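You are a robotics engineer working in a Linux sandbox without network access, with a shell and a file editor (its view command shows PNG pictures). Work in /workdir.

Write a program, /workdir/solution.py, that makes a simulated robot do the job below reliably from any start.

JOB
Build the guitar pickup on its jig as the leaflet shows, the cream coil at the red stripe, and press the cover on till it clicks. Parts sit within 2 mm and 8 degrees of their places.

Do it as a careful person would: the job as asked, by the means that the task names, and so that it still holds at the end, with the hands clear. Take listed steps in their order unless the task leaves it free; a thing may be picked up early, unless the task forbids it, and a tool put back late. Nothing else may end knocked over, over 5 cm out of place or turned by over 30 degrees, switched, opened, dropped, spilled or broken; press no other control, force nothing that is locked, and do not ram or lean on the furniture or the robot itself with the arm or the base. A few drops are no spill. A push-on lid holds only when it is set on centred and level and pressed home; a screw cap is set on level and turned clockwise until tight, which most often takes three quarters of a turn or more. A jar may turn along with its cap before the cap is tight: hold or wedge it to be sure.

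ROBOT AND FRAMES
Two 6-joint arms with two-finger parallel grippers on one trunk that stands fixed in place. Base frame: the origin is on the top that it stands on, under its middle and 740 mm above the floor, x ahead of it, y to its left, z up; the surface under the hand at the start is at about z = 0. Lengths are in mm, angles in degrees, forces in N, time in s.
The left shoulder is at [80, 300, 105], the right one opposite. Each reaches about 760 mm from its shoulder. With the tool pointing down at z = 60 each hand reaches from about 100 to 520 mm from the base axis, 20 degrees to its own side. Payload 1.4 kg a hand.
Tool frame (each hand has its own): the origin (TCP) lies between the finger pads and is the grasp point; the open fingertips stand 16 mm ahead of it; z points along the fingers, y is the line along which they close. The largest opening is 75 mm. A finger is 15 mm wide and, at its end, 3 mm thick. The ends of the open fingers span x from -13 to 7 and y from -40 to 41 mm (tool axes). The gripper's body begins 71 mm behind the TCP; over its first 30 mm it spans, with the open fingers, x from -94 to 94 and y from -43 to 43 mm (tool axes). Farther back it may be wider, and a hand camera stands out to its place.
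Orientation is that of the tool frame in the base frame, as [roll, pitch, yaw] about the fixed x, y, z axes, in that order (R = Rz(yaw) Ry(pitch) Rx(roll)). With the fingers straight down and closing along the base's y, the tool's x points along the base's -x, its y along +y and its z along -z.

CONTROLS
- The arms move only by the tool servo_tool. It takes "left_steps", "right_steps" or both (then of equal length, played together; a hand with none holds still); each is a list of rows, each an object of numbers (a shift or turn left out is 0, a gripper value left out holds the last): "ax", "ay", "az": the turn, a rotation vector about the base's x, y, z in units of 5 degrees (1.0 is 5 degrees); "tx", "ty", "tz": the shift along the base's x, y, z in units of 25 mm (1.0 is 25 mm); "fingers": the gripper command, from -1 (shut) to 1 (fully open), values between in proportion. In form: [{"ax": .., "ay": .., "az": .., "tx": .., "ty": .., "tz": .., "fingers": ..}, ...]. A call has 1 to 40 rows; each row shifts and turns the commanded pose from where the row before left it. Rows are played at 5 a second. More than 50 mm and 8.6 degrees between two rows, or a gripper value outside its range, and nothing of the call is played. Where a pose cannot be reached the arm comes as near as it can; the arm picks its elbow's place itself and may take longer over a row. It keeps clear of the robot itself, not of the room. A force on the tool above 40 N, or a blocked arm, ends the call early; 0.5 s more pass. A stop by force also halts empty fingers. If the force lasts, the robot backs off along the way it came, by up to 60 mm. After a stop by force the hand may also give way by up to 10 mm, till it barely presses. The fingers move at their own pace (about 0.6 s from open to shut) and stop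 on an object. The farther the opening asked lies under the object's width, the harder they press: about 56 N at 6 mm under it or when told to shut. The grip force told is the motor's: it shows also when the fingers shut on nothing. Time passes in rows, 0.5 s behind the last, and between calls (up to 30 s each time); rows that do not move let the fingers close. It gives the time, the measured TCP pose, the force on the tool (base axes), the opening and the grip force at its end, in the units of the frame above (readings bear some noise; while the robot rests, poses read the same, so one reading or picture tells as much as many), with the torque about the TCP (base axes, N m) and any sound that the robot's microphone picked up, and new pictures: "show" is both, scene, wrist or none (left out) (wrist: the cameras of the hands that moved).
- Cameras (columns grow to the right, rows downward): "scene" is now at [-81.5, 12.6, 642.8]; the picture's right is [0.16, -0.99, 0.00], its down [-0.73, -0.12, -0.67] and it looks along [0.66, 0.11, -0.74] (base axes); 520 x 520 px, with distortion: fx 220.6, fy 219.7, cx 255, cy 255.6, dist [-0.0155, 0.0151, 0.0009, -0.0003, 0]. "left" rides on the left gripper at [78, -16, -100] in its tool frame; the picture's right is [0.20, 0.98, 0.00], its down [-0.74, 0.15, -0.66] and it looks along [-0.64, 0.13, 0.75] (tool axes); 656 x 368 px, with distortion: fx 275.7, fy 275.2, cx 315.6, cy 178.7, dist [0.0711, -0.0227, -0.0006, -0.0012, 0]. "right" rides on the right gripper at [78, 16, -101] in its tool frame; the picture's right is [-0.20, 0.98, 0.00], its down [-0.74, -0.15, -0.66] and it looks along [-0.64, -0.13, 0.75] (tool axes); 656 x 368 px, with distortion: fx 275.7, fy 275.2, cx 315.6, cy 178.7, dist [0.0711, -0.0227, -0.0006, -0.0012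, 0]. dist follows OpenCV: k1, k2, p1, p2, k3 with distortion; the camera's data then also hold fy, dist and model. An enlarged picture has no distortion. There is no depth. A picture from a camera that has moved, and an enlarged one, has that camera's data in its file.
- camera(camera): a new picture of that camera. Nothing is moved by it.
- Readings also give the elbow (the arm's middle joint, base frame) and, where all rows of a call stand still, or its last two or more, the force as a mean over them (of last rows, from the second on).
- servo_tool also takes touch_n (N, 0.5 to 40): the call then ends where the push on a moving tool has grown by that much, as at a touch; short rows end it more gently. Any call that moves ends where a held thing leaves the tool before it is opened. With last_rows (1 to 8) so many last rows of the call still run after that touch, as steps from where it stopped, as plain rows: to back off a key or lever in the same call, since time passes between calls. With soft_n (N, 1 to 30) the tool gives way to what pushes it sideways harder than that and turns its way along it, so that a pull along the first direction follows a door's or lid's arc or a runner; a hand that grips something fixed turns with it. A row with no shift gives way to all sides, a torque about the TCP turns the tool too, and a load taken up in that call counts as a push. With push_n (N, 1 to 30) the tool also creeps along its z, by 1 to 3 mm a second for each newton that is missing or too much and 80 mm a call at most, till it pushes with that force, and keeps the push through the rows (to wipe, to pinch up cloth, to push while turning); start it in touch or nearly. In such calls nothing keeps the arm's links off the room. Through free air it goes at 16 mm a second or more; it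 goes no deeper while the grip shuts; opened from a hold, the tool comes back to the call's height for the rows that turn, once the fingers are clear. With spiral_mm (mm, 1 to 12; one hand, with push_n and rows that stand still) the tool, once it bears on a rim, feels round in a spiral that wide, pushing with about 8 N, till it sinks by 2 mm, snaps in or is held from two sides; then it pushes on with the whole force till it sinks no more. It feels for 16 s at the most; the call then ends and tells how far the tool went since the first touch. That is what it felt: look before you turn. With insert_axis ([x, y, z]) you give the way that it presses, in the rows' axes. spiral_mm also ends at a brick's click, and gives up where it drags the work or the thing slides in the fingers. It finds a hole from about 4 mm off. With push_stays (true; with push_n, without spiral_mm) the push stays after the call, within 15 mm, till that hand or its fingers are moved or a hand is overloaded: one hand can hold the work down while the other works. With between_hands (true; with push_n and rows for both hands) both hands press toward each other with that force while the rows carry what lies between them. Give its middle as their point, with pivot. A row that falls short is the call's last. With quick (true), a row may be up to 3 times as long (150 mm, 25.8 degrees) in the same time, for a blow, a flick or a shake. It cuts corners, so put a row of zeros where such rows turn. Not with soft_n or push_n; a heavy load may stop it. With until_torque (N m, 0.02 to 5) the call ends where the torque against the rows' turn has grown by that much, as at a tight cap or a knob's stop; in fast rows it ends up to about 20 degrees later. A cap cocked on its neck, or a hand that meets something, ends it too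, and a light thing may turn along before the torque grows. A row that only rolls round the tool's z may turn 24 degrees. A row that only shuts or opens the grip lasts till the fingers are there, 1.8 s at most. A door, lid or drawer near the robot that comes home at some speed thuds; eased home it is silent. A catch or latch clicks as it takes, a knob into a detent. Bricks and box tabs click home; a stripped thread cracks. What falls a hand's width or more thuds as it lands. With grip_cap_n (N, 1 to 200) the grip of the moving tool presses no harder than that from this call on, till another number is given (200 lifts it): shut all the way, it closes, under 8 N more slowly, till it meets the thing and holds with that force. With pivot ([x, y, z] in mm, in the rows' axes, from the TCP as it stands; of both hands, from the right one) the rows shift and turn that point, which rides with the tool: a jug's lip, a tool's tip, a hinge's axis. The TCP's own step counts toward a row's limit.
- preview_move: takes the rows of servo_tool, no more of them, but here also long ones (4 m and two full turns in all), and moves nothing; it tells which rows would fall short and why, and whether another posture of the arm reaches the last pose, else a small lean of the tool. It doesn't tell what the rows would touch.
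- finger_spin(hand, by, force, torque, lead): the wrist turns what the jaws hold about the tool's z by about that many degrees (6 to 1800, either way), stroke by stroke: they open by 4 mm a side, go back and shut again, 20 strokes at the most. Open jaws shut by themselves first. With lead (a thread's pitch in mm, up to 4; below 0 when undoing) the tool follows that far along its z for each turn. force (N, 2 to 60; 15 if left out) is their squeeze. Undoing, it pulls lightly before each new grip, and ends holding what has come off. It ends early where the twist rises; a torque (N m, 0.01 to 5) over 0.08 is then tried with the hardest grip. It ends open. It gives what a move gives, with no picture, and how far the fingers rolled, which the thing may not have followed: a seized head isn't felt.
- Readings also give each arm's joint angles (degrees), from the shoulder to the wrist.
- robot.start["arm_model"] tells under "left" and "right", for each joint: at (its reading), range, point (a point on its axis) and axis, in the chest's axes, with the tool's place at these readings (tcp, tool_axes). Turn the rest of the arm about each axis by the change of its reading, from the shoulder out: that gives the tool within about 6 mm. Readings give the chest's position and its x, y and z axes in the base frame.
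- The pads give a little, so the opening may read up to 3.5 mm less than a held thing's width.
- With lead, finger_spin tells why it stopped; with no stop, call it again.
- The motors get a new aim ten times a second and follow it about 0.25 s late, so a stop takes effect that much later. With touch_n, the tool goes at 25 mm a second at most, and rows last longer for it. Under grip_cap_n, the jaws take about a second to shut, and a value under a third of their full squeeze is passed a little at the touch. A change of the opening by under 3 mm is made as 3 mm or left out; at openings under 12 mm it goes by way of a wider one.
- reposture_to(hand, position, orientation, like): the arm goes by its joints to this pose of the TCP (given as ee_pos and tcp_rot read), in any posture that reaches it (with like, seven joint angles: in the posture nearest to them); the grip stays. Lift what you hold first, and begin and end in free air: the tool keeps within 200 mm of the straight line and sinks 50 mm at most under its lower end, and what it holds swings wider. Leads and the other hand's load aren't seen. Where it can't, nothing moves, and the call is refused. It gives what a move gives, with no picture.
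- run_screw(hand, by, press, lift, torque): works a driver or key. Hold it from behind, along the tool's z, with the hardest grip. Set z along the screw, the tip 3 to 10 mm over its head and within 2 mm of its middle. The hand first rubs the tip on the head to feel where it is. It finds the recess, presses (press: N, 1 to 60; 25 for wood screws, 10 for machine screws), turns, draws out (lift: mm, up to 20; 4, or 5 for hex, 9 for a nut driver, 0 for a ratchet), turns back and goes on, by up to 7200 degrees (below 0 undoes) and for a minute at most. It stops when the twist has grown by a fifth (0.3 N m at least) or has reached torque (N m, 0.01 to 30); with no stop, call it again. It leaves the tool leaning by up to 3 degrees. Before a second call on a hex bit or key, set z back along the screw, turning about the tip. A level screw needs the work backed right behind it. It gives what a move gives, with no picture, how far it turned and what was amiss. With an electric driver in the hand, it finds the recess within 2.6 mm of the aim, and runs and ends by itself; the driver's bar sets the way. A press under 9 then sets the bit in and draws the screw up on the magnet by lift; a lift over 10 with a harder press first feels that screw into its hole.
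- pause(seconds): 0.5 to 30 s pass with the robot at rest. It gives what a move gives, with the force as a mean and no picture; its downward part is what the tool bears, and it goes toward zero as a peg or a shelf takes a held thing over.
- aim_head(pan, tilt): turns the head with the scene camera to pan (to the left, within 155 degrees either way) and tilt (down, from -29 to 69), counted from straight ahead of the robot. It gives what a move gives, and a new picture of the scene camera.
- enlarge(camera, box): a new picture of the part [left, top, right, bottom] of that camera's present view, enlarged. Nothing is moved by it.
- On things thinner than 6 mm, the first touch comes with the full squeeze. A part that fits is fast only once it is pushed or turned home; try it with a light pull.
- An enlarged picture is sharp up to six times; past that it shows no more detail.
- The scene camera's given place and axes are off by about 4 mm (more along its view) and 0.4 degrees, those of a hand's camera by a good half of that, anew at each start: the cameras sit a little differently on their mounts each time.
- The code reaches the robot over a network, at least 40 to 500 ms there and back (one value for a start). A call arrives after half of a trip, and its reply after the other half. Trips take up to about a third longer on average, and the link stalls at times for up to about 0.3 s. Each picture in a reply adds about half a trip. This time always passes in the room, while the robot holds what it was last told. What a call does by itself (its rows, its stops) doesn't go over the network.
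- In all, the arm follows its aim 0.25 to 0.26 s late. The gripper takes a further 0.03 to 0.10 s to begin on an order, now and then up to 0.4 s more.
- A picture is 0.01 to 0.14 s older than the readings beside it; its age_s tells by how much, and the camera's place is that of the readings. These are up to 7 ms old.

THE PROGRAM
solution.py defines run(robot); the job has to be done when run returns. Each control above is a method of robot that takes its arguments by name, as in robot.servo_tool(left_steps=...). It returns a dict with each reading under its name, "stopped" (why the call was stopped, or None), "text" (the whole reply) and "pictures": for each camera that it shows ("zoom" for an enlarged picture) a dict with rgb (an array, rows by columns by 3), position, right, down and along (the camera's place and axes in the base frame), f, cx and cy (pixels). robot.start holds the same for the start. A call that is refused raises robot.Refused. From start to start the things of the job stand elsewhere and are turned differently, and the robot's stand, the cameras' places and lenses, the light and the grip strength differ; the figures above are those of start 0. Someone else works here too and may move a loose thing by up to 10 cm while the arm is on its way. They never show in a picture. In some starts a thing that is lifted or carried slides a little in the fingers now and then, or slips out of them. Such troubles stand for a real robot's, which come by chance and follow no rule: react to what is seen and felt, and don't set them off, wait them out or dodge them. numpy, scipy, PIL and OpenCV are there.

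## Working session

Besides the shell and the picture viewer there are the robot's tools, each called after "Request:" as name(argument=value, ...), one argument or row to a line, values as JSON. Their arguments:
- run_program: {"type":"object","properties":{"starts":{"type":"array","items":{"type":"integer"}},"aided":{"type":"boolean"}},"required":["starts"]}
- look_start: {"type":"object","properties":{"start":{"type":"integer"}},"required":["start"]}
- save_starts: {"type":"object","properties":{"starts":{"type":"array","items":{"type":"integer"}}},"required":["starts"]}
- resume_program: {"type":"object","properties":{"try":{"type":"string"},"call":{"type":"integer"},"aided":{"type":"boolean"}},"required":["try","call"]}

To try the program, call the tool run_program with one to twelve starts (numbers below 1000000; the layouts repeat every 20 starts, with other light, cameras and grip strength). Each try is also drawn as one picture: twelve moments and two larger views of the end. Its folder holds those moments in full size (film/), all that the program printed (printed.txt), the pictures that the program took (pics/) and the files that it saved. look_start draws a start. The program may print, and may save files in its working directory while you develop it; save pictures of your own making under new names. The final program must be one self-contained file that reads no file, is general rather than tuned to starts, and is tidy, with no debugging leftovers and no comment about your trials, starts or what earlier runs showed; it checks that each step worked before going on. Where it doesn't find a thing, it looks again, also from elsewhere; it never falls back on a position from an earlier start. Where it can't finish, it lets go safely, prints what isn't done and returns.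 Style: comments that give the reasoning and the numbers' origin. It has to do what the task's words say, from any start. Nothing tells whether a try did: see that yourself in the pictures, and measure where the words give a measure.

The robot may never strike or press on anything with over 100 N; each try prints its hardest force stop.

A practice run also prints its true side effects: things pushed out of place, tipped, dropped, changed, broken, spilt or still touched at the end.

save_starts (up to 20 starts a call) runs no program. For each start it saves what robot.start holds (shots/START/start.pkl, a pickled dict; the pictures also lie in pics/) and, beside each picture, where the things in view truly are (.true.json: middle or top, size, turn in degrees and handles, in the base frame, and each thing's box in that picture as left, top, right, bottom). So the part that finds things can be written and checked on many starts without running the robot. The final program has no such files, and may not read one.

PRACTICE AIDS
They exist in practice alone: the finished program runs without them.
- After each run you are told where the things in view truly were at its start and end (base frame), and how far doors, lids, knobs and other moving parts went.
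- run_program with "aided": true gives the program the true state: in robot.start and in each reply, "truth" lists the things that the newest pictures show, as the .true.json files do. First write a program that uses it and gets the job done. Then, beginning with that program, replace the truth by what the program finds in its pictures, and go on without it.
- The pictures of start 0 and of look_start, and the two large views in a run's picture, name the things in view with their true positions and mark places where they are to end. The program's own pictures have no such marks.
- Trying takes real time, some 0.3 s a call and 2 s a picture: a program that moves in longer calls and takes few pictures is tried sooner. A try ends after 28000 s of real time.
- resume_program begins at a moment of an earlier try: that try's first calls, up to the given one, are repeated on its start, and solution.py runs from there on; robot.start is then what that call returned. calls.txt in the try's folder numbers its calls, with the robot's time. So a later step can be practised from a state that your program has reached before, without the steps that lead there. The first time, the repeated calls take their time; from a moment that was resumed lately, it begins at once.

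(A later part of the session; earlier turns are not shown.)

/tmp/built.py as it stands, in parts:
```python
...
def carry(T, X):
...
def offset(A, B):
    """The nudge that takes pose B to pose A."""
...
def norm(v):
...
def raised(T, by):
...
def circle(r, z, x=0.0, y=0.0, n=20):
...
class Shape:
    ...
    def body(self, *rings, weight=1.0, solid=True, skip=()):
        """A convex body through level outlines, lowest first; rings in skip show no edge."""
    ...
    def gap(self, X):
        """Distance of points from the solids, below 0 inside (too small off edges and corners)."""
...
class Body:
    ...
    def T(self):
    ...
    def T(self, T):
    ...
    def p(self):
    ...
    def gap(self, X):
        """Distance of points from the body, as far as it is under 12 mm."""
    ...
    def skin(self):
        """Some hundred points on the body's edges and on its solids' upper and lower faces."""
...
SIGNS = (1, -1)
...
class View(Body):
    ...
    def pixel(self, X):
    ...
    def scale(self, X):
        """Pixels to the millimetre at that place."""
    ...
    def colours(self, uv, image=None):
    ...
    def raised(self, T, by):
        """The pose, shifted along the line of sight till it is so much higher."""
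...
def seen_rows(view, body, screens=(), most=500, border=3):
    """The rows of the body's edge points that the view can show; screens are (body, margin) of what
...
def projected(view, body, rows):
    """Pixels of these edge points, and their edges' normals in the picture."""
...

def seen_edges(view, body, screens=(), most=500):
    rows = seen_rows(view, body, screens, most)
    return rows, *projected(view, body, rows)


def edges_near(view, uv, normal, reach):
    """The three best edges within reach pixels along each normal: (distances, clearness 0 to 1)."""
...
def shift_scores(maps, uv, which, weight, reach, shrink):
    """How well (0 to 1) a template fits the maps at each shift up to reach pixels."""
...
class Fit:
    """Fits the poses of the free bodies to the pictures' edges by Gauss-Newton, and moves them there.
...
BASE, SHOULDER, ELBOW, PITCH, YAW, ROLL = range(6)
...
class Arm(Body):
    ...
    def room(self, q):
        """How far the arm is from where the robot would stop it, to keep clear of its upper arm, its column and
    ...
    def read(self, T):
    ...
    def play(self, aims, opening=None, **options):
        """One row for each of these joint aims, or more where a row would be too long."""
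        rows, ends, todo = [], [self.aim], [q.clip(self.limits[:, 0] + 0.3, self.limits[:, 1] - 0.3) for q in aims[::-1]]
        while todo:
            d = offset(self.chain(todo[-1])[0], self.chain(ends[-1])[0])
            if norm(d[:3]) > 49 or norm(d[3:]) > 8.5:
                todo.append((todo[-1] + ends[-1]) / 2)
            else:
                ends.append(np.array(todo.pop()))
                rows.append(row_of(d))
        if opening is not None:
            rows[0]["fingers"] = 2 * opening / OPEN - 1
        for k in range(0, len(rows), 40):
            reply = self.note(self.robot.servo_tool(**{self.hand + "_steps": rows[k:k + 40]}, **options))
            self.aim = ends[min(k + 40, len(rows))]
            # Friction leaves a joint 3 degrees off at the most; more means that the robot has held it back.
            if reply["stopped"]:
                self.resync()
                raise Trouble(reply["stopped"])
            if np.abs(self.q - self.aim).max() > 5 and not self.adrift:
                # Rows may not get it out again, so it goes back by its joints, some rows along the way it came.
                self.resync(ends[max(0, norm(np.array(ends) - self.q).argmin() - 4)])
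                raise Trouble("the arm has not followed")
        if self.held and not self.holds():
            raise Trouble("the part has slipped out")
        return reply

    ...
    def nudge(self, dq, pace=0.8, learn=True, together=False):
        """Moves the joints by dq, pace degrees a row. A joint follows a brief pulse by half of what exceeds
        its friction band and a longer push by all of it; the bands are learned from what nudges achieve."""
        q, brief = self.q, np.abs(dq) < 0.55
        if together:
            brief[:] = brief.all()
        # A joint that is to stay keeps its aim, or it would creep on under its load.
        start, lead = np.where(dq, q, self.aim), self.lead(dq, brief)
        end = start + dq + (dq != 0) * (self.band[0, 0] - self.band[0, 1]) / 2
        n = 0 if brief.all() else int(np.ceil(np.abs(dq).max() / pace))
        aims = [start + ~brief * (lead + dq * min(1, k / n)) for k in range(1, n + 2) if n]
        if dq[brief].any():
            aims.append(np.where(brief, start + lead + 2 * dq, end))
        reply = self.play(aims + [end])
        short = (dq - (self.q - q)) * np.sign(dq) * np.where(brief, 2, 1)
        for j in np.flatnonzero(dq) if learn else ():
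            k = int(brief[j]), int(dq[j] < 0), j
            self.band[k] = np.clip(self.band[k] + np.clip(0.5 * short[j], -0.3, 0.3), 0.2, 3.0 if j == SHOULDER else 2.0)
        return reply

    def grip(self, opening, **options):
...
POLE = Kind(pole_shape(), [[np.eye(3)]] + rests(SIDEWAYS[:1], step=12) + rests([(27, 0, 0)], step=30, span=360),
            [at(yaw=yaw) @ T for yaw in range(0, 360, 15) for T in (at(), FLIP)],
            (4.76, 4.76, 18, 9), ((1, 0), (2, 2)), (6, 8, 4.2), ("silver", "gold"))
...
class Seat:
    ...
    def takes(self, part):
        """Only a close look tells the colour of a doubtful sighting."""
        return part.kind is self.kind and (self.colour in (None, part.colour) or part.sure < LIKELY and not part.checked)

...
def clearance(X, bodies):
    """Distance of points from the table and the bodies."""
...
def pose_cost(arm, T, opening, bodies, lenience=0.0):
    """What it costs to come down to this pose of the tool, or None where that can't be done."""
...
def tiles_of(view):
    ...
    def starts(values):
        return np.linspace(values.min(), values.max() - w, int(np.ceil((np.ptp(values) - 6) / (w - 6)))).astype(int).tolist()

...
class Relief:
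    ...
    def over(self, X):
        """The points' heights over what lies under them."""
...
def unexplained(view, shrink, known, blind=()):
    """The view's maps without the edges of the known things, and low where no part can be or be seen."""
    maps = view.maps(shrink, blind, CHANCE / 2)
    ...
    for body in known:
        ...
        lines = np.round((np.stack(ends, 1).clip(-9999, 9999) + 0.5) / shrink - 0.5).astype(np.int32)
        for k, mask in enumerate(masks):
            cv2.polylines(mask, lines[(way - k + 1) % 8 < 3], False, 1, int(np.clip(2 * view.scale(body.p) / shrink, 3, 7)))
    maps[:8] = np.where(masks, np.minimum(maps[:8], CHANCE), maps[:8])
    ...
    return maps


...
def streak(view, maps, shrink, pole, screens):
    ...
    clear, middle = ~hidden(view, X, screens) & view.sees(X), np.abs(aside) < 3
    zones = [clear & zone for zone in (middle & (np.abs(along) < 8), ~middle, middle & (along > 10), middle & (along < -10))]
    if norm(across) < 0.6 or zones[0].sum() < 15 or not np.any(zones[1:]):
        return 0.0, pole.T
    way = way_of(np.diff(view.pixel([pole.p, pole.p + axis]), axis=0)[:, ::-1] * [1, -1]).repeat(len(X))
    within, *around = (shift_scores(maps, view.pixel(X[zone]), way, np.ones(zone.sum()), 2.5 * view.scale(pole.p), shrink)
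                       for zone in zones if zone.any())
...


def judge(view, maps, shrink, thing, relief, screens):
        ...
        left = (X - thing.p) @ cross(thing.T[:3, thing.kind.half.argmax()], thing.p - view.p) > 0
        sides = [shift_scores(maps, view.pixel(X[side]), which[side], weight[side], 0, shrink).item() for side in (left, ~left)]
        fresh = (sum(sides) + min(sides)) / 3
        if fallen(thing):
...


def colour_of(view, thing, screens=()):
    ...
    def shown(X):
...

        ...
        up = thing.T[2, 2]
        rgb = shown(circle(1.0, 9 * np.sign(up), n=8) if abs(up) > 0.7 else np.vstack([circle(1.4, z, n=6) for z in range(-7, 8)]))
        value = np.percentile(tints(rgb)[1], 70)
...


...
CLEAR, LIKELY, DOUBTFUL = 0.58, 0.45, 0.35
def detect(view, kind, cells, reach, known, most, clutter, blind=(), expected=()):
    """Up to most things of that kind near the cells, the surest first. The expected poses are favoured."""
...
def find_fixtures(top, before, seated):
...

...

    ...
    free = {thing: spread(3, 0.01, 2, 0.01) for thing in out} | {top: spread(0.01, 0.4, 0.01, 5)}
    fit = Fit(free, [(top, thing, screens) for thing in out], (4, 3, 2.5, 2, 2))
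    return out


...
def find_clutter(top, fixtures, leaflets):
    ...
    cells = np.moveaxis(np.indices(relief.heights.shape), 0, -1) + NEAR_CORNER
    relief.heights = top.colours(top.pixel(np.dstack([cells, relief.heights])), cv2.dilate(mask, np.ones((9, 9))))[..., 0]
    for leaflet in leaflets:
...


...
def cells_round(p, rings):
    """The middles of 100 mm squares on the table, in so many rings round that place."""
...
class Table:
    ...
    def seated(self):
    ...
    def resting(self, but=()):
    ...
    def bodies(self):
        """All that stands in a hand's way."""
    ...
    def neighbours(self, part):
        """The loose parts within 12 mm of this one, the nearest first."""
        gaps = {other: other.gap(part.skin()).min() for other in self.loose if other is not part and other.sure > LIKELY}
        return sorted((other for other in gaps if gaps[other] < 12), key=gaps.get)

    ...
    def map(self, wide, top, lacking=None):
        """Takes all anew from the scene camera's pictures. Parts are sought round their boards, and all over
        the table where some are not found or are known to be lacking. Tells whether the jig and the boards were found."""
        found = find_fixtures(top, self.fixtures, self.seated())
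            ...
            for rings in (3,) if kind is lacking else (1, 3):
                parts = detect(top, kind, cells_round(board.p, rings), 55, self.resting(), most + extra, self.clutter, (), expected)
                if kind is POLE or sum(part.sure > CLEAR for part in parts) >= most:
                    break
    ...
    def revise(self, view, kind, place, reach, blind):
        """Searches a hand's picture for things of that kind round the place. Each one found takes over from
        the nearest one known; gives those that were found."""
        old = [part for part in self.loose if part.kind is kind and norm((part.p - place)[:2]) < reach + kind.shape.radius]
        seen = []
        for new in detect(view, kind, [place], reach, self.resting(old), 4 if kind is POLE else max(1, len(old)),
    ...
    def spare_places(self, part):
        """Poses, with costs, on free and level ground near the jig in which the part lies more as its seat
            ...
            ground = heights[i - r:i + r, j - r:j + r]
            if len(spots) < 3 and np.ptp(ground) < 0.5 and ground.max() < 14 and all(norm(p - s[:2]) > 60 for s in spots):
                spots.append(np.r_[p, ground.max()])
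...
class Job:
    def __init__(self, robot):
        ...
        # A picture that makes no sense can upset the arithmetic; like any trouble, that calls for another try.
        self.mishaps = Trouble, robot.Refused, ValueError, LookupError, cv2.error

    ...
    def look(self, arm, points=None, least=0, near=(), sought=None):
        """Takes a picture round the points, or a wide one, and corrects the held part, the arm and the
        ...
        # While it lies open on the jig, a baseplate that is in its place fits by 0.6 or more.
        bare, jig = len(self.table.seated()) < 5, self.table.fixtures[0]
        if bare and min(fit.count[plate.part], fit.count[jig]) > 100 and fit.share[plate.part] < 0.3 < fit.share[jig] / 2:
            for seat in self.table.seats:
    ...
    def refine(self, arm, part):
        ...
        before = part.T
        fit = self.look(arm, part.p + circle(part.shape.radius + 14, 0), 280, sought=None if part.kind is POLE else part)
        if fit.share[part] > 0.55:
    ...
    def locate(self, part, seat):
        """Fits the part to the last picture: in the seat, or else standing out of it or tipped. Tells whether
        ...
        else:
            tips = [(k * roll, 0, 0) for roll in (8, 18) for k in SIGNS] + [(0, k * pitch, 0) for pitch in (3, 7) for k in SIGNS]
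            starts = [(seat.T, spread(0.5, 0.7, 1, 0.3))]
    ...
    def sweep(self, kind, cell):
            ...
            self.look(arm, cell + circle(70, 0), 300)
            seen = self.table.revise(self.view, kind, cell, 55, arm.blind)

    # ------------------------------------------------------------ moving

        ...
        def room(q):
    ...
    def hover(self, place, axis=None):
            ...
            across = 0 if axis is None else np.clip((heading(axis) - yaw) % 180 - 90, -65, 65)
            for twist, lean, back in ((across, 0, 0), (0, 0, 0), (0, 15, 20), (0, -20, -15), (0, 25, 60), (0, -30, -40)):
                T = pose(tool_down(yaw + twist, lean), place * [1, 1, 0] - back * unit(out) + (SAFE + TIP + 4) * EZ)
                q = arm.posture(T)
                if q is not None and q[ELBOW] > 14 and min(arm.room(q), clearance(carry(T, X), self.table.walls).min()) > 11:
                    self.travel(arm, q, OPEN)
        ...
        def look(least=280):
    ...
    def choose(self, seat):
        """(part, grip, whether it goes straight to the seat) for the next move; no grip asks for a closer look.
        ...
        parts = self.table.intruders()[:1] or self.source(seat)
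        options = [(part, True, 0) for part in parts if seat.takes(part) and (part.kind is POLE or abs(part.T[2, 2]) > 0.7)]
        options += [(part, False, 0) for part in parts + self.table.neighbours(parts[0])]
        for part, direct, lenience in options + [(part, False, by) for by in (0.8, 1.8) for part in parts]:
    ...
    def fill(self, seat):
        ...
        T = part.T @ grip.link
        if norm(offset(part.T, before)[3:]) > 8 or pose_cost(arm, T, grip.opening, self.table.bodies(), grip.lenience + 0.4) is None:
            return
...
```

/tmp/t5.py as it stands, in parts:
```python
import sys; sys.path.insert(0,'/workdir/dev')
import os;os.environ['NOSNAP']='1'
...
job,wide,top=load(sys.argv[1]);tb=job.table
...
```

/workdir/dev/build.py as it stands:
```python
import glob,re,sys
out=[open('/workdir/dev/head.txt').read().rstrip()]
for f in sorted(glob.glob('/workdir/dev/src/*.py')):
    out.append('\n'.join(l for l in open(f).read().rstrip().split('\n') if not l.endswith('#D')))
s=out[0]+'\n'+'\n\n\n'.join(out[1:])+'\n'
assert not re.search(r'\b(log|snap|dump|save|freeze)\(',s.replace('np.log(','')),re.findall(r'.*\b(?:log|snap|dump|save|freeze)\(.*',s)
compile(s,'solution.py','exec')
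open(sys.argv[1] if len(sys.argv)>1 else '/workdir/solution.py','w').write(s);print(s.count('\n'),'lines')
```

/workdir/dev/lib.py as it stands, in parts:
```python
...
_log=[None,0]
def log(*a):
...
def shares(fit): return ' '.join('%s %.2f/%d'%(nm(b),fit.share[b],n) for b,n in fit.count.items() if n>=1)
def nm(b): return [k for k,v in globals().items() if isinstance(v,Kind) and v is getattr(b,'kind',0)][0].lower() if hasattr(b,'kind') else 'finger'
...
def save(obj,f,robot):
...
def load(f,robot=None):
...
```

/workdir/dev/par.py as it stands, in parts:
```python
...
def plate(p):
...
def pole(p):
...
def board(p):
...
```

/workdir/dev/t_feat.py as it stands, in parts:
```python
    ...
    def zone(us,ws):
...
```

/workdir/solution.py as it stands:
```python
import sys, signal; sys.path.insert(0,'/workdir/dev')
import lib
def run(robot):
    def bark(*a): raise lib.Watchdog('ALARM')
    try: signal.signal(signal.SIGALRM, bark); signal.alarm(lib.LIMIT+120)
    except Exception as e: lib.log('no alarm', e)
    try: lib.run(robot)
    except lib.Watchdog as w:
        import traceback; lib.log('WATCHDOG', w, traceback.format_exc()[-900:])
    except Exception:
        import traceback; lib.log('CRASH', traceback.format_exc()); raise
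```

```bash
cd /workdir; cp /tmp/built.py /tmp/before.py; cat > /tmp/e.py <<'E'
import sys; sys.path.insert(0,'/workdir/dev'); from ed import *
sub('d_arm','''        rows, ends, todo = [], [self.aim], [q.clip(self.limits[:, 0] + 0.3, self.limits[:, 1] - 0.3) for q in aims[::-1]]''','''        rows, ends = [], [self.aim]
        todo = [q.clip(self.limits[:, 0] + 0.3, self.limits[:, 1] - 0.3) for q in aims[::-1]]''')
sub('d_arm','''            self.band[k] = np.clip(self.band[k] + np.clip(0.5 * short[j], -0.3, 0.3), 0.2, 3.0 if j == SHOULDER else 2.0)''','''            widest = 3.0 if j == SHOULDER else 2.0
            self.band[k] = np.clip(self.band[k] + np.clip(0.5 * short[j], -0.3, 0.3), 0.2, widest)''')
sub('e_things','''        return part.kind is self.kind and (self.colour in (None, part.colour) or part.sure < LIKELY and not part.checked)''','''        doubtful = part.sure < LIKELY and not part.checked
        return part.kind is self.kind and (self.colour in (None, part.colour) or doubtful)''')
sub('g_find','''        return np.linspace(values.min(), values.max() - w, int(np.ceil((np.ptp(values) - 6) / (w - 6)))).astype(int).tolist()''','''        n = int(np.ceil((np.ptp(values) - 6) / (w - 6)))
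        return np.linspace(values.min(), values.max() - w, n).astype(int).tolist()''')
sub('g_find','''        for k, mask in enumerate(masks):
            cv2.polylines(mask, lines[(way - k + 1) % 8 < 3], False, 1, int(np.clip(2 * view.scale(body.p) / shrink, 3, 7)))''','''        thickness = int(np.clip(2 * view.scale(body.p) / shrink, 3, 7))
        for k, mask in enumerate(masks):
            cv2.polylines(mask, lines[(way - k + 1) % 8 < 3], False, 1, thickness)''')
sub('g_find','''    zones = [clear & zone for zone in (middle & (np.abs(along) < 8), ~middle, middle & (along > 10), middle & (along < -10))]''','''    zones = [clear & zone for zone in (middle & (np.abs(along) < 8), ~middle,
                                       middle & (along > 10), middle & (along < -10))]''')
sub('g_find','''    within, *around = (shift_scores(maps, view.pixel(X[zone]), way, np.ones(zone.sum()), 2.5 * view.scale(pole.p), shrink)''','''    reach = 2.5 * view.scale(pole.p)
    within, *around = (shift_scores(maps, view.pixel(X[zone]), way, np.ones(zone.sum()), reach, shrink)''')
sub('g_find','''        sides = [shift_scores(maps, view.pixel(X[side]), which[side], weight[side], 0, shrink).item() for side in (left, ~left)]''','''        sides = [shift_scores(maps, view.pixel(X[side]), which[side], weight[side], 0, shrink).item()
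                 for side in (left, ~left)]''')
sub('g_find','''        rgb = shown(circle(1.0, 9 * np.sign(up), n=8) if abs(up) > 0.7 else np.vstack([circle(1.4, z, n=6) for z in range(-7, 8)]))''','''        side = np.vstack([circle(1.4, z, n=6) for z in range(-7, 8)])
        rgb = shown(circle(1.0, 9 * np.sign(up), n=8) if abs(up) > 0.7 else side)''')
sub('g_find','''    relief.heights = top.colours(top.pixel(np.dstack([cells, relief.heights])), cv2.dilate(mask, np.ones((9, 9))))[..., 0]''','''    mask = cv2.dilate(mask, np.ones((9, 9)))
    relief.heights = top.colours(top.pixel(np.dstack([cells, relief.heights])), mask)[..., 0]''')
sub('h_table','''        gaps = {other: other.gap(part.skin()).min() for other in self.loose if other is not part and other.sure > LIKELY}''','''        gaps = {other: other.gap(part.skin()).min() for other in self.loose
                if other is not part and other.sure > LIKELY}''')
sub('h_table','''        the table where some are not found or are known to be lacking. Tells whether the jig and the boards were found."""''','''        the table where some are not found or are known to be lacking. Tells whether the fixtures were found."""''')
sub('h_table','''                parts = detect(top, kind, cells_round(board.p, rings), 55, self.resting(), most + extra, self.clutter, (), expected)''','''                parts = detect(top, kind, cells_round(board.p, rings), 55, self.resting(), most + extra,
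                               self.clutter, (), expected)''')
sub('h_table','''        old = [part for part in self.loose if part.kind is kind and norm((part.p - place)[:2]) < reach + kind.shape.radius]''','''        old = [part for part in self.loose
               if part.kind is kind and norm((part.p - place)[:2]) < reach + kind.shape.radius]''')
sub('h_table','''            if len(spots) < 3 and np.ptp(ground) < 0.5 and ground.max() < 14 and all(norm(p - s[:2]) > 60 for s in spots):''','''            apart = all(norm(p - spot[:2]) > 60 for spot in spots)
            if len(spots) < 3 and apart and np.ptp(ground) < 0.5 and ground.max() < 14:''')
sub('i_job','''        bare, jig = len(self.table.seated()) < 5, self.table.fixtures[0]
        if bare and min(fit.count[plate.part], fit.count[jig]) > 100 and fit.share[plate.part] < 0.3 < fit.share[jig] / 2:''','''        jig = self.table.fixtures[0]
        in_sight = len(self.table.seated()) < 5 and min(fit.count[plate.part], fit.count[jig]) > 100
        if in_sight and fit.share[plate.part] < 0.3 < fit.share[jig] / 2:''')
sub('i_job','''        fit = self.look(arm, part.p + circle(part.shape.radius + 14, 0), 280, sought=None if part.kind is POLE else part)''','''        sought = None if part.kind is POLE else part
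        fit = self.look(arm, part.p + circle(part.shape.radius + 14, 0), 280, sought=sought)''')
sub('i_job','''            tips = [(k * roll, 0, 0) for roll in (8, 18) for k in SIGNS] + [(0, k * pitch, 0) for pitch in (3, 7) for k in SIGNS]''','''            tips = [(k * roll, k * pitch, 0) for roll, pitch in ((8, 0), (18, 0), (0, 3), (0, 7)) for k in SIGNS]''')
sub('i_job','''            for twist, lean, back in ((across, 0, 0), (0, 0, 0), (0, 15, 20), (0, -20, -15), (0, 25, 60), (0, -30, -40)):''','''            stances = (across, 0, 0), (0, 0, 0), (0, 15, 20), (0, -20, -15), (0, 25, 60), (0, -30, -40)
            for twist, lean, back in stances:''')
sub('i_job','''                if q is not None and q[ELBOW] > 14 and min(arm.room(q), clearance(carry(T, X), self.table.walls).min()) > 11:''','''                free = clearance(carry(T, X), self.table.walls).min()
                if q is not None and q[ELBOW] > 14 and min(arm.room(q), free) > 11:''')
sub('i_job','''        options = [(part, True, 0) for part in parts if seat.takes(part) and (part.kind is POLE or abs(part.T[2, 2]) > 0.7)]''','''        options = [(part, True, 0) for part in parts
                   if seat.takes(part) and (part.kind is POLE or abs(part.T[2, 2]) > 0.7)]''')
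sub('i_job','''        if norm(offset(part.T, before)[3:]) > 8 or pose_cost(arm, T, grip.opening, self.table.bodies(), grip.lenience + 0.4) is None:''','''        cost = pose_cost(arm, T, grip.opening, self.table.bodies(), grip.lenience + 0.4)
        if cost is None or norm(offset(part.T, before)[3:]) > 8:   # the close look calls for a new plan''')
sub('i_job','''        self.mishaps = Trouble, robot.Refused, ValueError, LookupError, cv2.error''','''        self.mishaps = (Trouble, robot.Refused, ValueError, LookupError, ArithmeticError, TypeError, AttributeError,
                        cv2.error)''')
E
python3 /tmp/e.py; python3 dev/build.py /tmp/built.py; awk 'length>120{print NR": "length}' /tmp/built.py; cat > /tmp/unused.py <<'E'
import ast,re,builtins
s=open('/tmp/built.py').read();t=ast.parse(s)
words=re.findall(r'[A-Za-z_]\w*',re.sub(r'""".*?"""|#.*?\n','',s,flags=re.S))
from collections import Counter
c=Counter(words)
names=set()
for n in ast.walk(t):
    if isinstance(n,(ast.FunctionDef,ast.ClassDef)): names.add(n.name)
    if isinstance(n,ast.Name) and isinstance(n.ctx,ast.Store): names.add(n.id)
    if isinstance(n,ast.Attribute) and isinstance(n.ctx,ast.Store): names.add(n.attr)
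    if isinstance(n,ast.arg): names.add(n.arg)
    if isinstance(n,ast.alias): names.add(n.asname or n.name)
    if isinstance(n,ast.ExceptHandler) and n.name: names.add(n.name)
print('once',[n for n in names if c[n]<2])
print('undefined',{n.id for n in ast.walk(t) if isinstance(n,ast.Name) and n.id not in names and not hasattr(builtins,n.id)})
# locals that are set but never read, and globals that shadowed locals rely on
import symtable
def walk(tab):
    for ch in tab.get_children():
        if ch.get_type()=='function':
            for sy in ch.get_symbols():
                if sy.is_local() and sy.is_assigned() and not sy.is_referenced() and sy.get_name()!='_' and not any(sy.get_name() in [x.get_name() for x in g.get_symbols()] for g in ch.get_children()): print('unread',ch.get_name(),sy.get_name())
                if sy.is_global() and not hasattr(builtins,sy.get_name()) and sy.get_name() not in top: print('missing',ch.get_name(),sy.get_name())
        walk(ch)
tab=symtable.symtable(s,'s','exec');top={x.get_name() for x in tab.get_symbols() if x.is_assigned() or x.is_imported() or x.is_namespace()};walk(tab)
E
python3 /tmp/unused.py; grep -niE "\b(start [0-9]|run [0-9]|trial|earlier|practice|layout|debug)" /tmp/built.py | head; ls runs/038_start34/o/*survey* | head -2; cat /tmp/t5.py | head -20
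```

```text
2530 lines
once ['seen_edges']
undefined set()
unread follow way
unread seats_on metal
unread seats_on coil
unread finger_points x
unread sweeps_clear skin
unread sweeps_clear way
unread blobs n
unread blobs labels
unread unexplained E
unread streak clear
unread judge which
unread judge weight
unread find_fixtures fit
unread robot_bases shape
unread intruders back
unread sweep seen
runs/038_start34/o/000_survey.pkl
runs/038_start34/o/006_survey.pkl
import sys; sys.path.insert(0,'/workdir/dev')
import os;os.environ['NOSNAP']='1'
from lib import *
import lib
lib._log[0]=sys.stdout
job,wide,top=load(sys.argv[1]);tb=job.table
for s in tb.seats: s.part=None
tb.map(wide,top)
for p in tb.loose:
    if p.kind is not POLE: print(nm(p),p.p,p.T[2,:3],round(p.sure,2))
print([nm(p) for p in tb.intruders()])
t=time.time();part,grip,direct=job.choose(tb.seats[0]);print(nm(part),grip and (part.T@grip.link)[:3,1:].T,direct,time.time()-t)
im=draw(top,[p for p in tb.loose],());u,v=top.pixel(tb.fixtures[0].p).astype(int)
cv2.imwrite('/tmp/a.png',cv2.resize(im[v-130:v+110,u-150:u+150],None,fx=2.5,fy=2.5)[...,::-1])
```

```bash
cd /workdir; cat > /tmp/e.py <<'E'
import sys; sys.path.insert(0,'/workdir/dev'); from ed import *
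sub('g_find','''    fit = Fit(free, [(top, thing, screens) for thing in out], (4, 3, 2.5, 2, 2))
    log('fixtures', shares(fit), offset(top.T, top.told))  #D
''','''    Fit(free, [(top, thing, screens) for thing in out], (4, 3, 2.5, 2, 2))
''')
sub('i_job','''            seen = self.table.revise(self.view, kind, cell, 55, arm.blind)
            log('SWEEP', cell, [(p.colour, p.p, round(p.sure, 2)) for p in seen])  #D
''','''            self.table.revise(self.view, kind, cell, 55, arm.blind)
            log('SWEEP', cell)  #D
''')
sub('c_view','''def seen_edges(view, body, screens=(), most=500):
    rows = seen_rows(view, body, screens, most)
    return rows, *projected(view, body, rows)


''','''def seen_edges(view, body, screens=(), most=500):  #D
    rows = seen_rows(view, body, screens, most)  #D
    return rows, *projected(view, body, rows)  #D
''')
E
python3 /tmp/e.py; python3 dev/build.py /tmp/built.py; python3 /tmp/unused.py | head -2; cat > /tmp/t8.py <<'E'
import sys; sys.path.insert(0,'/workdir/dev')
import os;os.environ['NOSNAP']='1'
from lib import *
import lib
lib._log[0]=sys.stdout
job,wide,top=load('runs/038_start34/o/000_survey.pkl');tb=job.table
tb.map(wide,top)
part,grip,direct=job.choose(tb.seats[0]);print(nm(part),grip.cost,direct)
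pole=[p for p in tb.loose if p.kind is POLE][0]
print([g[:3,3].round() .tolist() for g,c in tb.spare_places(pole)[:3]], tb.neighbours(pole), tb.clutter.over(np.array([[79,-244,0.]])))
for f in sorted(glob.glob('runs/038_start34/o/*placed.pkl'))[1:9:2]:
    job,arm,part,seat=load(f);print(seat.name,job.locate(part,seat), job.view.raised(part.T,2)[:3,3]-part.p)
E
timeout 200 python3 /tmp/t8.py 2>&1 | grep -av "locate \|snap" | cut -c1-200; python3 dev/build.py; python3 -c "
import importlib.util as u;s=u.spec_from_file_location('s','/workdir/solution.py');m=u.module_from_spec(s);s.loader.exec_module(m);print(m.run)"; cp solution.py /tmp/solution_v1.py; rm -rf /tmp/src_v1; cp -r dev/src /tmp/src_v1; grep -n -B1 -A3 "^def edges_near" solution.py | head -8
```

```text
2525 lines
once []
undefined set()
MAP ba 0.64 mag0.70 spw0.70 spw0.65 boc0.78 bob0.77 co 0.79 pog0.82 pog0.79 pog0.78 pog0.76 pog0.66 pos0.65 pog0.64 pos0.60 pos0.54 pos0.54 pos0.38
baseplate 0.0 True
[[220.0, -20.0, 3.0], [220.0, -20.0, 3.0], [220.0, -20.0, 3.0]] [] [-9.]
  PLACED [ 0.13  0.31 -0.1   0.24  0.15  0.3 ] 0.75
magnet True [-0.28  1.2   2.  ]
  PLACED [-0.21 -0.09 -0.01  0.21  0.05 -0.  ] 0.88
spacer True [-0.29  1.21  2.  ]
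  PLACED [-0.14  0.13  0.07  0.06 -0.12 -0.37] 0.8
black coil True [-1.22 -0.25  2.  ]
  PLACED [ 0.04 -0.04  0.17  0.13  0.18 -0.  ] 0.61
   filling 0.07 0.08 0.62
silver pole True [-1.07 -0.73  2.  ]
2525 lines
<function run at 0x7f4a44335bc0>
521-
522:def edges_near(view, uv, normal, reach):
523-    """The three best edges within reach pixels along each normal: (distances, clearness 0 to 1)."""
524-    s = np.arange(-np.ceil(reach) - 2, np.ceil(reach) + 2.1)
525-    side = normal[:, ::-1] * [1, -1]
```

Request:
run_program(
  starts=[100,101,102,103,104,105],
)

```text
start 100: the program ran to its end; ended at 965 s after 695 calls; force stops 0; side effects: none; picture: runs/039_start100/film.png
truly, at the start (base frame, mm): pickup baseplate middle [350.0, 325.0, 29.0], turned -90.0 degrees; bar magnet middle [350.0, 240.0, 23.0], turned -90.0 degrees; maple spacer middle [300.0, 240.0, 23.0], turned -90.0 degrees; maple spacer middle [255.0, 240.0, 23.0], turned -90.0 degrees; cream coil bobbin middle [230.0, 359.0, 18.0], turned -18.0 degrees; black coil bobbin middle [400.0, 349.0, 6.0], turned -90.0 degrees; gold pole piece middle [397.0, -208.0, 9.0], turned -20.0 degrees; open pickup cover middle [374.0, -106.0, 22.0], turned -91.0 degrees; blue mini plug middle [374.0, -288.0, 5.0], turned 90.0 degrees; blue mini plug middle [374.0, -322.0, 5.0], turned 90.0 degrees; blue mini plug middle [374.0, -252.0, 5.0], turned 90.0 degrees; blue harness lead middle [449.0, -270.0, 2.0]; blue mini plug middle [374.0, -358.0, 5.0], turned 90.0 degrees; blue harness lead middle [449.0, -340.0, 2.0]; coil parts board middle [305.0, 285.0, 14.0], turned -90.0 degrees; blue mini plug middle [374.0, -392.0, 5.0], turned 90.0 degrees
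truly, at the end (base frame, mm): pickup baseplate middle [300.0, 80.0, 33.0], turned 90.0 degrees; bar magnet middle [300.0, 80.0, 36.0], turned -90.0 degrees; cream coil bobbin middle [291.0, 80.0, 45.0], turned -90.0 degrees; black coil bobbin middle [309.0, 80.0, 45.0], turned -90.0 degrees; silver pole piece middle [291.0, 105.0, 42.0], turned 2.0 degrees; silver pole piece middle [291.0, 85.0, 42.0], turned 83.0 degrees; silver pole piece middle [291.0, 95.0, 42.0], turned -74.0 degrees; silver pole piece middle [291.0, 55.0, 42.0], turned 44.0 degrees; silver pole piece middle [291.0, 75.0, 42.0], turned -15.0 degrees; silver pole piece middle [291.0, 65.0, 42.0], turned -138.0 degrees; gold pole piece middle [309.0, 105.0, 42.0], turned 44.0 degrees; gold pole piece middle [309.0, 85.0, 42.0], turned 14.0 degrees; gold pole piece middle [309.0, 65.0, 42.0], turned 90.0 degrees; gold pole piece middle [309.0, 75.0, 42.0], turned -133.0 degrees; gold pole piece middle [309.0, 95.0, 42.0], turned 108.0 degrees; gold pole piece middle [309.0, 55.0, 42.0], turned 112.0 degrees
The pickup is built.

start 101: the program ran to its end; ended at 932 s after 620 calls; force stops 0; side effects: none; picture: runs/039_start101/film.png
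truly, at the start (base frame, mm): pickup baseplate middle [350.0, 225.0, 29.0], turned -90.0 degrees; bar magnet middle [350.0, 140.0, 23.0], turned -90.0 degrees; maple spacer middle [300.0, 140.0, 23.0], turned -90.0 degrees; maple spacer middle [255.0, 140.0, 23.0], turned -90.0 degrees; cream coil bobbin middle [222.0, 152.0, 18.0], turned 107.0 degrees; black coil bobbin middle [404.0, 96.0, 14.0], turned -169.0 degrees; silver pole piece middle [360.0, -323.0, 9.0], turned -135.0 degrees; silver pole piece middle [401.0, -144.0, 9.0], turned -148.0 degrees; gold pole piece middle [388.0, -294.0, 21.0], turned 80.0 degrees; open pickup cover middle [400.0, -217.0, 20.0], turned 40.0 degrees; red mini plug middle [374.0, 312.0, 5.0], turned 90.0 degrees; red mini plug middle [374.0, 348.0, 5.0], turned 90.0 degrees; red harness lead middle [449.0, 330.0, 2.0]; blue mini plug middle [374.0, -352.0, 5.0], turned 90.0 degrees; red mini plug middle [374.0, 382.0, 5.0], turned 90.0 degrees; blue harness lead middle [449.0, -370.0, 2.0]
truly, at the end (base frame, mm): pickup baseplate middle [300.0, -20.0, 33.0], turned -90.0 degrees; cream coil bobbin middle [291.0, -20.0, 45.0], turned 90.0 degrees; black coil bobbin middle [309.0, -20.0, 45.0], turned -90.0 degrees; silver pole piece middle [291.0, 5.0, 42.0], turned -102.0 degrees; silver pole piece middle [291.0, -35.0, 42.0], turned -77.0 degrees; silver pole piece middle [291.0, -25.0, 42.0], turned -152.0 degrees; silver pole piece middle [291.0, -45.0, 42.0], turned 145.0 degrees; silver pole piece middle [291.0, -15.0, 42.0], turned -134.0 degrees; silver pole piece middle [291.0, -5.0, 42.0], turned -42.0 degrees; gold pole piece middle [309.0, -25.0, 42.0], turned 18.0 degrees; gold pole piece middle [309.0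, -15.0, 42.0], turned 30.0 degrees; gold pole piece middle [309.0, -35.0, 42.0], turned 129.0 degrees; gold pole piece middle [309.0, -45.0, 42.0], turned -57.0 degrees; gold pole piece middle [309.0, -5.0, 42.0], turned 57.0 degrees; gold pole piece middle [309.0, 5.0, 42.0], turned -75.0 degrees; open pickup cover middle [300.0, -20.0, 42.0], turned 90.0 degrees
Trouble: the part is not to be seen in its place.
The pickup is built.

start 102: the program ran to its end; ended at 1196 s after 679 calls; force stops 0; side effects: none; picture: runs/039_start102/film.png
truly, at the start (base frame, mm): pickup baseplate middle [304.0, 320.0, 29.0], turned -93.0 degrees; bar magnet middle [299.0, 235.0, 23.0], turned -93.0 degrees; maple spacer middle [249.0, 238.0, 23.0], turned -93.0 degrees; maple spacer middle [204.0, 241.0, 23.0], turned -93.0 degrees; cream coil bobbin middle [234.0, 338.0, 18.0], turned -55.0 degrees; black coil bobbin middle [154.0, 326.0, 9.0], turned -97.0 degrees; open pickup cover middle [354.0, -143.0, 19.0], turned 148.0 degrees; blue harness lead middle [399.0, -270.0, 2.0]; blue harness lead middle [399.0, -340.0, 2.0]; blue mini plug middle [324.0, -288.0, 5.0], turned 90.0 degrees; blue mini plug middle [324.0, -322.0, 5.0], turned 90.0 degrees; blue mini plug middle [324.0, -252.0, 5.0], turned 90.0 degrees; blue mini plug middle [324.0, -358.0, 5.0], turned 90.0 degrees; blue harness lead middle [399.0, -410.0, 2.0]; blue mini plug middle [324.0, -392.0, 5.0], turned 90.0 degrees; coil parts board middle [257.0, 283.0, 14.0], turned -93.0 degrees
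truly, at the end (base frame, mm): pickup baseplate middle [250.0, 80.0, 33.0], turned 90.0 degrees; cream coil bobbin middle [241.0, 80.0, 45.0], turned -90.0 degrees; black coil bobbin middle [259.0, 80.0, 45.0], turned -90.0 degrees; silver pole piece middle [241.0, 65.0, 42.0], turned 111.0 degrees; silver pole piece middle [241.0, 75.0, 42.0], turned 128.0 degrees; silver pole piece middle [241.0, 85.0, 42.0], turned 54.0 degrees; silver pole piece middle [241.0, 105.0, 42.0], turned -14.0 degrees; silver pole piece middle [241.0, 55.0, 42.0], turned -109.0 degrees; silver pole piece middle [241.0, 95.0, 42.0], turned 40.0 degrees; gold pole piece middle [259.0, 65.0, 42.0], turned -104.0 degrees; gold pole piece middle [259.0, 85.0, 42.0], turned 156.0 degrees; gold pole piece middle [259.0, 105.0, 42.0], turned -58.0 degrees; gold pole piece middle [259.0, 55.0, 42.0], turned 82.0 degrees; gold pole piece middle [259.0, 75.0, 42.0], turned -104.0 degrees; gold pole piece middle [259.0, 95.0, 42.0], turned -11.0 degrees; open pickup cover middle [250.0, 80.0, 42.0], turned -90.0 degrees
The pickup is built.

start 103: the program ran to its end; ended at 885 s after 458 calls; force stops 0; side effects: none; picture: runs/039_start103/film.png
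truly, at the start (base frame, mm): pickup baseplate middle [350.0, 175.0, 29.0], turned -90.0 degrees; bar magnet middle [350.0, 90.0, 23.0], turned -90.0 degrees; maple spacer middle [300.0, 90.0, 23.0], turned -90.0 degrees; maple spacer middle [255.0, 90.0, 23.0], turned -90.0 degrees; cream coil bobbin middle [388.0, 22.0, 6.0], turned 17.0 degrees; black coil bobbin middle [196.0, 125.0, 9.0], turned 87.0 degrees; silver pole piece middle [381.0, -259.0, 21.0], turned 45.0 degrees; silver pole piece middle [357.0, -183.0, 21.0], turned -71.0 degrees; gold pole piece middle [394.0, -236.0, 9.0], turned -152.0 degrees; gold pole piece middle [347.0, -265.0, 21.0], turned -52.0 degrees; open pickup cover middle [363.0, -340.0, 22.0], turned 25.0 degrees; red mini plug middle [374.0, 298.0, 5.0], turned 90.0 degrees; red mini plug middle [374.0, 262.0, 5.0], turned 90.0 degrees; red mini plug middle [374.0, 332.0, 5.0], turned 90.0 degrees; red harness lead middle [449.0, 280.0, 2.0]; red mini plug middle [374.0, 368.0, 5.0], turned 90.0 degrees
truly, at the end (base frame, mm): pickup baseplate middle [300.0, -70.0, 33.0], turned -90.0 degrees; bar magnet middle [301.0, -69.0, 36.0], turned -90.0 degrees; maple spacer middle [286.0, -70.0, 36.0], turned -90.0 degrees; maple spacer middle [315.0, -70.0, 36.0], turned -90.0 degrees; cream coil bobbin middle [388.0, 22.0, 6.0], turned 17.0 degrees; black coil bobbin middle [196.0, 125.0, 9.0], turned 87.0 degrees; open pickup cover middle [363.0, -340.0, 22.0], turned 25.0 degrees; yellow scrap tray middle [265.0, -582.0, 13.0], turned -90.0 degrees; blue mini plug middle [374.0, -508.0, 5.0], turned 90.0 degrees; blue mini plug middle [374.0, -542.0, 5.0], turned 90.0 degrees; yellow mini plug middle [374.0, 508.0,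 5.0], turned 90.0 degrees; blue mini plug middle [374.0, -472.0, 5.0], turned 90.0 degrees; blue mini plug middle [374.0, -578.0, 5.0], turned 90.0 degrees; yellow mini plug middle [374.0, 472.0, 5.0], turned 90.0 degrees; blue mini plug middle [374.0, -438.0, 5.0], turned 90.0 degrees; red mini plug middle [374.0, 438.0, 5.0], turned 90.0 degrees
Trouble: the fingers have not closed on the part.
Trouble: the fingers have not closed on the part.
Stopped, for no spacer is to be found. Not done: spacer, cream coil, black coil, silver pole, silver pole, silver pole, silver pole, silver pole, silver pole, gold pole, gold pole, gold pole, gold pole, gold pole, gold pole, cover.

start 104: the program ran to its end; ended at 925 s after 683 calls; force stops 0; side effects: none; picture: runs/039_start104/film.png
truly, at the start (base frame, mm): pickup baseplate middle [348.0, 284.0, 29.0], turned -86.0 degrees; bar magnet middle [354.0, 200.0, 23.0], turned -86.0 degrees; maple spacer middle [304.0, 196.0, 23.0], turned -86.0 degrees; maple spacer middle [260.0, 193.0, 23.0], turned -86.0 degrees; cream coil bobbin middle [276.0, 127.0, 6.0], turned -162.0 degrees; black coil bobbin middle [268.0, 311.0, 18.0], turned -11.0 degrees; gold pole piece middle [391.0, -72.0, 9.0], turned -12.0 degrees; gold pole piece middle [386.0, -160.0, 21.0], turned 60.0 degrees; gold pole piece middle [387.0, -129.0, 21.0], turned 100.0 degrees; open pickup cover middle [387.0, -230.0, 22.0], turned -147.0 degrees; blue mini plug middle [374.0, -302.0, 5.0], turned 90.0 degrees; blue mini plug middle [374.0, -338.0, 5.0], turned 90.0 degrees; red mini plug middle [374.0, 362.0, 5.0], turned 90.0 degrees; blue harness lead middle [449.0, -320.0, 2.0]; blue mini plug middle [374.0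, -372.0, 5.0], turned 90.0 degrees; coil parts board middle [306.0, 241.0, 14.0], turned -86.0 degrees
truly, at the end (base frame, mm): pickup baseplate middle [300.0, 30.0, 33.0], turned -90.0 degrees; bar magnet middle [300.0, 30.0, 36.0], turned -90.0 degrees; cream coil bobbin middle [291.0, 29.0, 45.0], turned -90.0 degrees; black coil bobbin middle [309.0, 29.0, 45.0], turned -90.0 degrees; silver pole piece middle [291.0, 14.0, 42.0], turned 76.0 degrees; silver pole piece middle [291.0, 54.0, 42.0], turned -111.0 degrees; silver pole piece middle [291.0, 4.0, 42.0], turned -1.0 degrees; silver pole piece middle [291.0, 44.0, 42.0], turned -171.0 degrees; silver pole piece middle [291.0, 34.0, 42.0], turned 90.0 degrees; silver pole piece middle [291.0, 24.0, 42.0], turned -141.0 degrees; gold pole piece middle [309.0, 34.0, 42.0], turned -109.0 degrees; gold pole piece middle [309.0, 54.0, 42.0], turned 121.0 degrees; gold pole piece middle [309.0, 14.0, 42.0], turned 133.0 degrees; gold pole piece middle [309.0, 24.0, 42.0], turned 56.0 degrees; gold pole piece middle [309.0, 44.0, 42.0], turned -176.0 degrees; gold pole piece middle [309.0, 4.0, 42.0], turned -132.0 degrees
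The pickup is built.

start 105: the program ran to its end; ended at 1415 s after 888 calls; force stops 0; side effects: none; picture: runs/039_start105/film.png
truly, at the start (base frame, mm): pickup baseplate middle [300.0, 125.0, 29.0], turned -90.0 degrees; bar magnet middle [300.0, 40.0, 23.0], turned -90.0 degrees; maple spacer middle [250.0, 40.0, 23.0], turned -90.0 degrees; maple spacer middle [205.0, 40.0, 23.0], turned -90.0 degrees; cream coil bobbin middle [208.0, 105.0, 18.0], turned 151.0 degrees; black coil bobbin middle [351.0, 134.0, 6.0], turned 86.0 degrees; gold pole piece middle [270.0, -406.0, 21.0], turned -101.0 degrees; gold pole piece middle [295.0, -416.0, 21.0], turned -95.0 degrees; open pickup cover middle [312.0, -360.0, 22.0], turned 80.0 degrees; yellow scrap tray middle [215.0, -632.0, 13.0], turned -90.0 degrees; red harness lead middle [399.0, 300.0, 2.0]; red harness lead middle [399.0, 230.0, 2.0]; red mini plug middle [324.0, 282.0, 5.0], turned 90.0 degrees; red mini plug middle [324.0, 318.0, 5.0], turned 90.0 degrees; red harness lead middle [399.0, 370.0, 2.0]; red mini plug middle [324.0, 248.0, 5.0], turned 90.0 degrees
truly, at the end (base frame, mm): pickup baseplate middle [250.0, -120.0, 33.0], turned -90.0 degrees; cream coil bobbin middle [241.0, -121.0, 45.0], turned 90.0 degrees; black coil bobbin middle [259.0, -121.0, 45.0], turned 90.0 degrees; open pickup cover middle [313.0, -360.0, 22.0], turned 80.0 degrees; yellow scrap tray middle [215.0, -632.0, 13.0], turned -90.0 degrees; blue mini plug middle [324.0, -522.0, 5.0], turned 90.0 degrees; blue mini plug middle [324.0, -488.0, 5.0], turned 90.0 degrees; blue mini plug middle [324.0, -558.0, 5.0], turned 90.0 degrees; yellow mini plug middle [324.0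, 458.0, 5.0], turned 90.0 degrees; blue mini plug middle [324.0, -452.0, 5.0], turned 90.0 degrees; blue mini plug middle [324.0, -592.0, 5.0], turned 90.0 degrees; yellow mini plug middle [324.0, 422.0, 5.0], turned 90.0 degrees; pole piece board middle [256.0, -325.0, 10.0], turned -90.0 degrees; blue mini plug middle [324.0, -628.0, 5.0], turned 90.0 degrees; red mini plug middle [324.0, 388.0, 5.0], turned 90.0 degrees; red mini plug middle [324.0, 352.0, 5.0], turned 90.0 degrees
Trouble: the fingers have not closed on the part.
Trouble: the fingers have not closed on the part.
Trouble: the fingers have not closed on the part.
Stopped, for no gold pole is to be found. Not done: gold pole, cover.
```

```bash
cd /workdir; ls runs/039_start103; head -c 600 runs/039_start103/calls.txt; echo; ls runs/039_start103/pics | wc -l; awk '{print $1,$2,$3,$4,$5}' runs/039_start103/calls.txt | grep -n "aim_head" | head; ls runs/039_start103/pics | head -5; cat runs/039_start103/pics/$(ls runs/039_start103/pics | grep json | sed -n 50p)
```

```text
calls.txt
film
film.png
pics
printed.txt
solution.py
1 0.2 s enlarge
2 0.6 s enlarge
3 5.5 s servo_tool
4 10.3 s servo_tool
5 11.6 s aim_head
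6 12.0 s enlarge
7 12.3 s enlarge
8 12.7 s enlarge
9 13.0 s enlarge
10 13.3 s enlarge
11 13.7 s enlarge
12 14.0 s enlarge
13 14.3 s enlarge
14 14.7 s enlarge
15 15.0 s enlarge
16 15.4 s enlarge
17 15.7 s enlarge
18 40.0 s servo_tool
19 40.2 s enlarge
20 40.8 s enlarge
21 43.9 s servo_tool
22 45.2 s servo_tool
23 45.4 s enlarge
24 48.5 s servo_tool
25 48.8 s enlarge
26 50.5 s servo_tool
27 50.7 s enlarge
28 54.5 s servo_tool
29 54.7 s enlarge
30 57.5 s servo_tool
31 59.0 s servo_tool
32 59.3 s enlarge
33 61
540
5:5 11.6 s aim_head 
139:139 234.4 s aim_head 
152:152 251.9 s aim_head 
294:294 537.5 s aim_head 
325:325 596.8 s aim_head 
000_left.json
000_left.png
000_right.json
000_right.png
000_scene.json
{"position": [286.7, -147.0, 166.0], "right": [-0.9658, 0.2556, -0.0447], "down": [0.1518, 0.6962, 0.7017], "along": [0.2104, 0.6708, -0.7111], "f": 616.2, "cx": 287.1, "cy": 341.2, "age_s": 0.024}
```

```bash
cd /workdir; cat > sheet.py <<'E'
import sys,glob,re
from PIL import Image,ImageDraw
run,cols,w=sys.argv[1],int(sys.argv[2]),int(sys.argv[3])
fs=sorted(glob.glob('/workdir/runs/%s/pics/*.png'%run),key=lambda f:int(f.split('/')[-1].split('_')[0]))
num=lambda f:int(f.split('/')[-1].split('_')[0])
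sel=[]
for a in sys.argv[4].split(','):
    lo,hi=(a.split('-')+[a])[:2]; sel+=[f for f in fs if int(lo)<=num(f)<=int(hi) and 'zoom' in f]
h=w*9//16;out=Image.new('RGB',(cols*w,h*((len(sel)+cols-1)//cols)))
for k,f in enumerate(sel):
    im=Image.open(f).convert('RGB');im.thumbnail((w,h));ImageDraw.Draw(im).text((3,2),str(num(f)),fill=(255,255,0));out.paste(im,(k%cols*w,k//cols*h))
out.save('/tmp/a.png');print(len(sel),[num(f) for f in sel])
E
ls runs/039_start103/pics | grep png | tr '\n' ' ' | cut -c1-1500; python3 sheet.py 039_start103 5 320 75-145
```

```text
000_left.png 000_right.png 000_scene.png 001_zoom.png 002_zoom.png 006_scene.png 007_zoom.png 008_zoom.png 009_zoom.png 010_zoom.png 011_zoom.png 012_zoom.png 013_zoom.png 014_zoom.png 015_zoom.png 016_zoom.png 017_zoom.png 018_zoom.png 021_zoom.png 022_zoom.png 026_zoom.png 028_zoom.png 031_zoom.png 033_zoom.png 037_zoom.png 039_zoom.png 042_zoom.png 045_zoom.png 050_zoom.png 053_zoom.png 054_zoom.png 058_zoom.png 060_zoom.png 062_zoom.png 065_zoom.png 067_zoom.png 070_zoom.png 072_zoom.png 075_zoom.png 080_zoom.png 085_zoom.png 086_zoom.png 089_zoom.png 091_zoom.png 095_zoom.png 097_zoom.png 100_zoom.png 103_zoom.png 105_zoom.png 108_zoom.png 110_zoom.png 112_zoom.png 117_zoom.png 121_zoom.png 122_zoom.png 126_zoom.png 128_zoom.png 130_zoom.png 133_zoom.png 135_zoom.png 138_zoom.png 140_zoom.png 145_zoom.png 149_zoom.png 150_zoom.png 154_zoom.png 160_zoom.png 165_scene.png 166_zoom.png 167_zoom.png 168_zoom.png 169_zoom.png 170_zoom.png 171_zoom.png 172_zoom.png 173_zoom.png 174_zoom.png 175_zoom.png 176_zoom.png 177_zoom.png 178_scene.png 179_zoom.png 180_zoom.png 181_zoom.png 182_zoom.png 183_zoom.png 184_zoom.png 185_zoom.png 186_zoom.png 187_zoom.png 188_zoom.png 189_zoom.png 190_zoom.png 193_zoom.png 194_zoom.png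 196_zoom.png 197_zoom.png 199_zoom.png 200_zoom.png 202_zoom.png 203_zoom.png 206_zoom.png 207_zoom.png 210_zoom.png 211_zoom.png 215_zoom.png 216_zoom.png 218_zoom.png 219_zoom.png 221_zoom.png 222_zoom.png 225_zoom.png 226_zoom.png 229_zoom.png 230_zoom.png 
25 [75, 80, 85, 86, 89, 91, 95, 97, 100, 103, 105, 108, 110, 112, 117, 121, 122, 126, 128, 130, 133, 135, 138, 140, 145]
```

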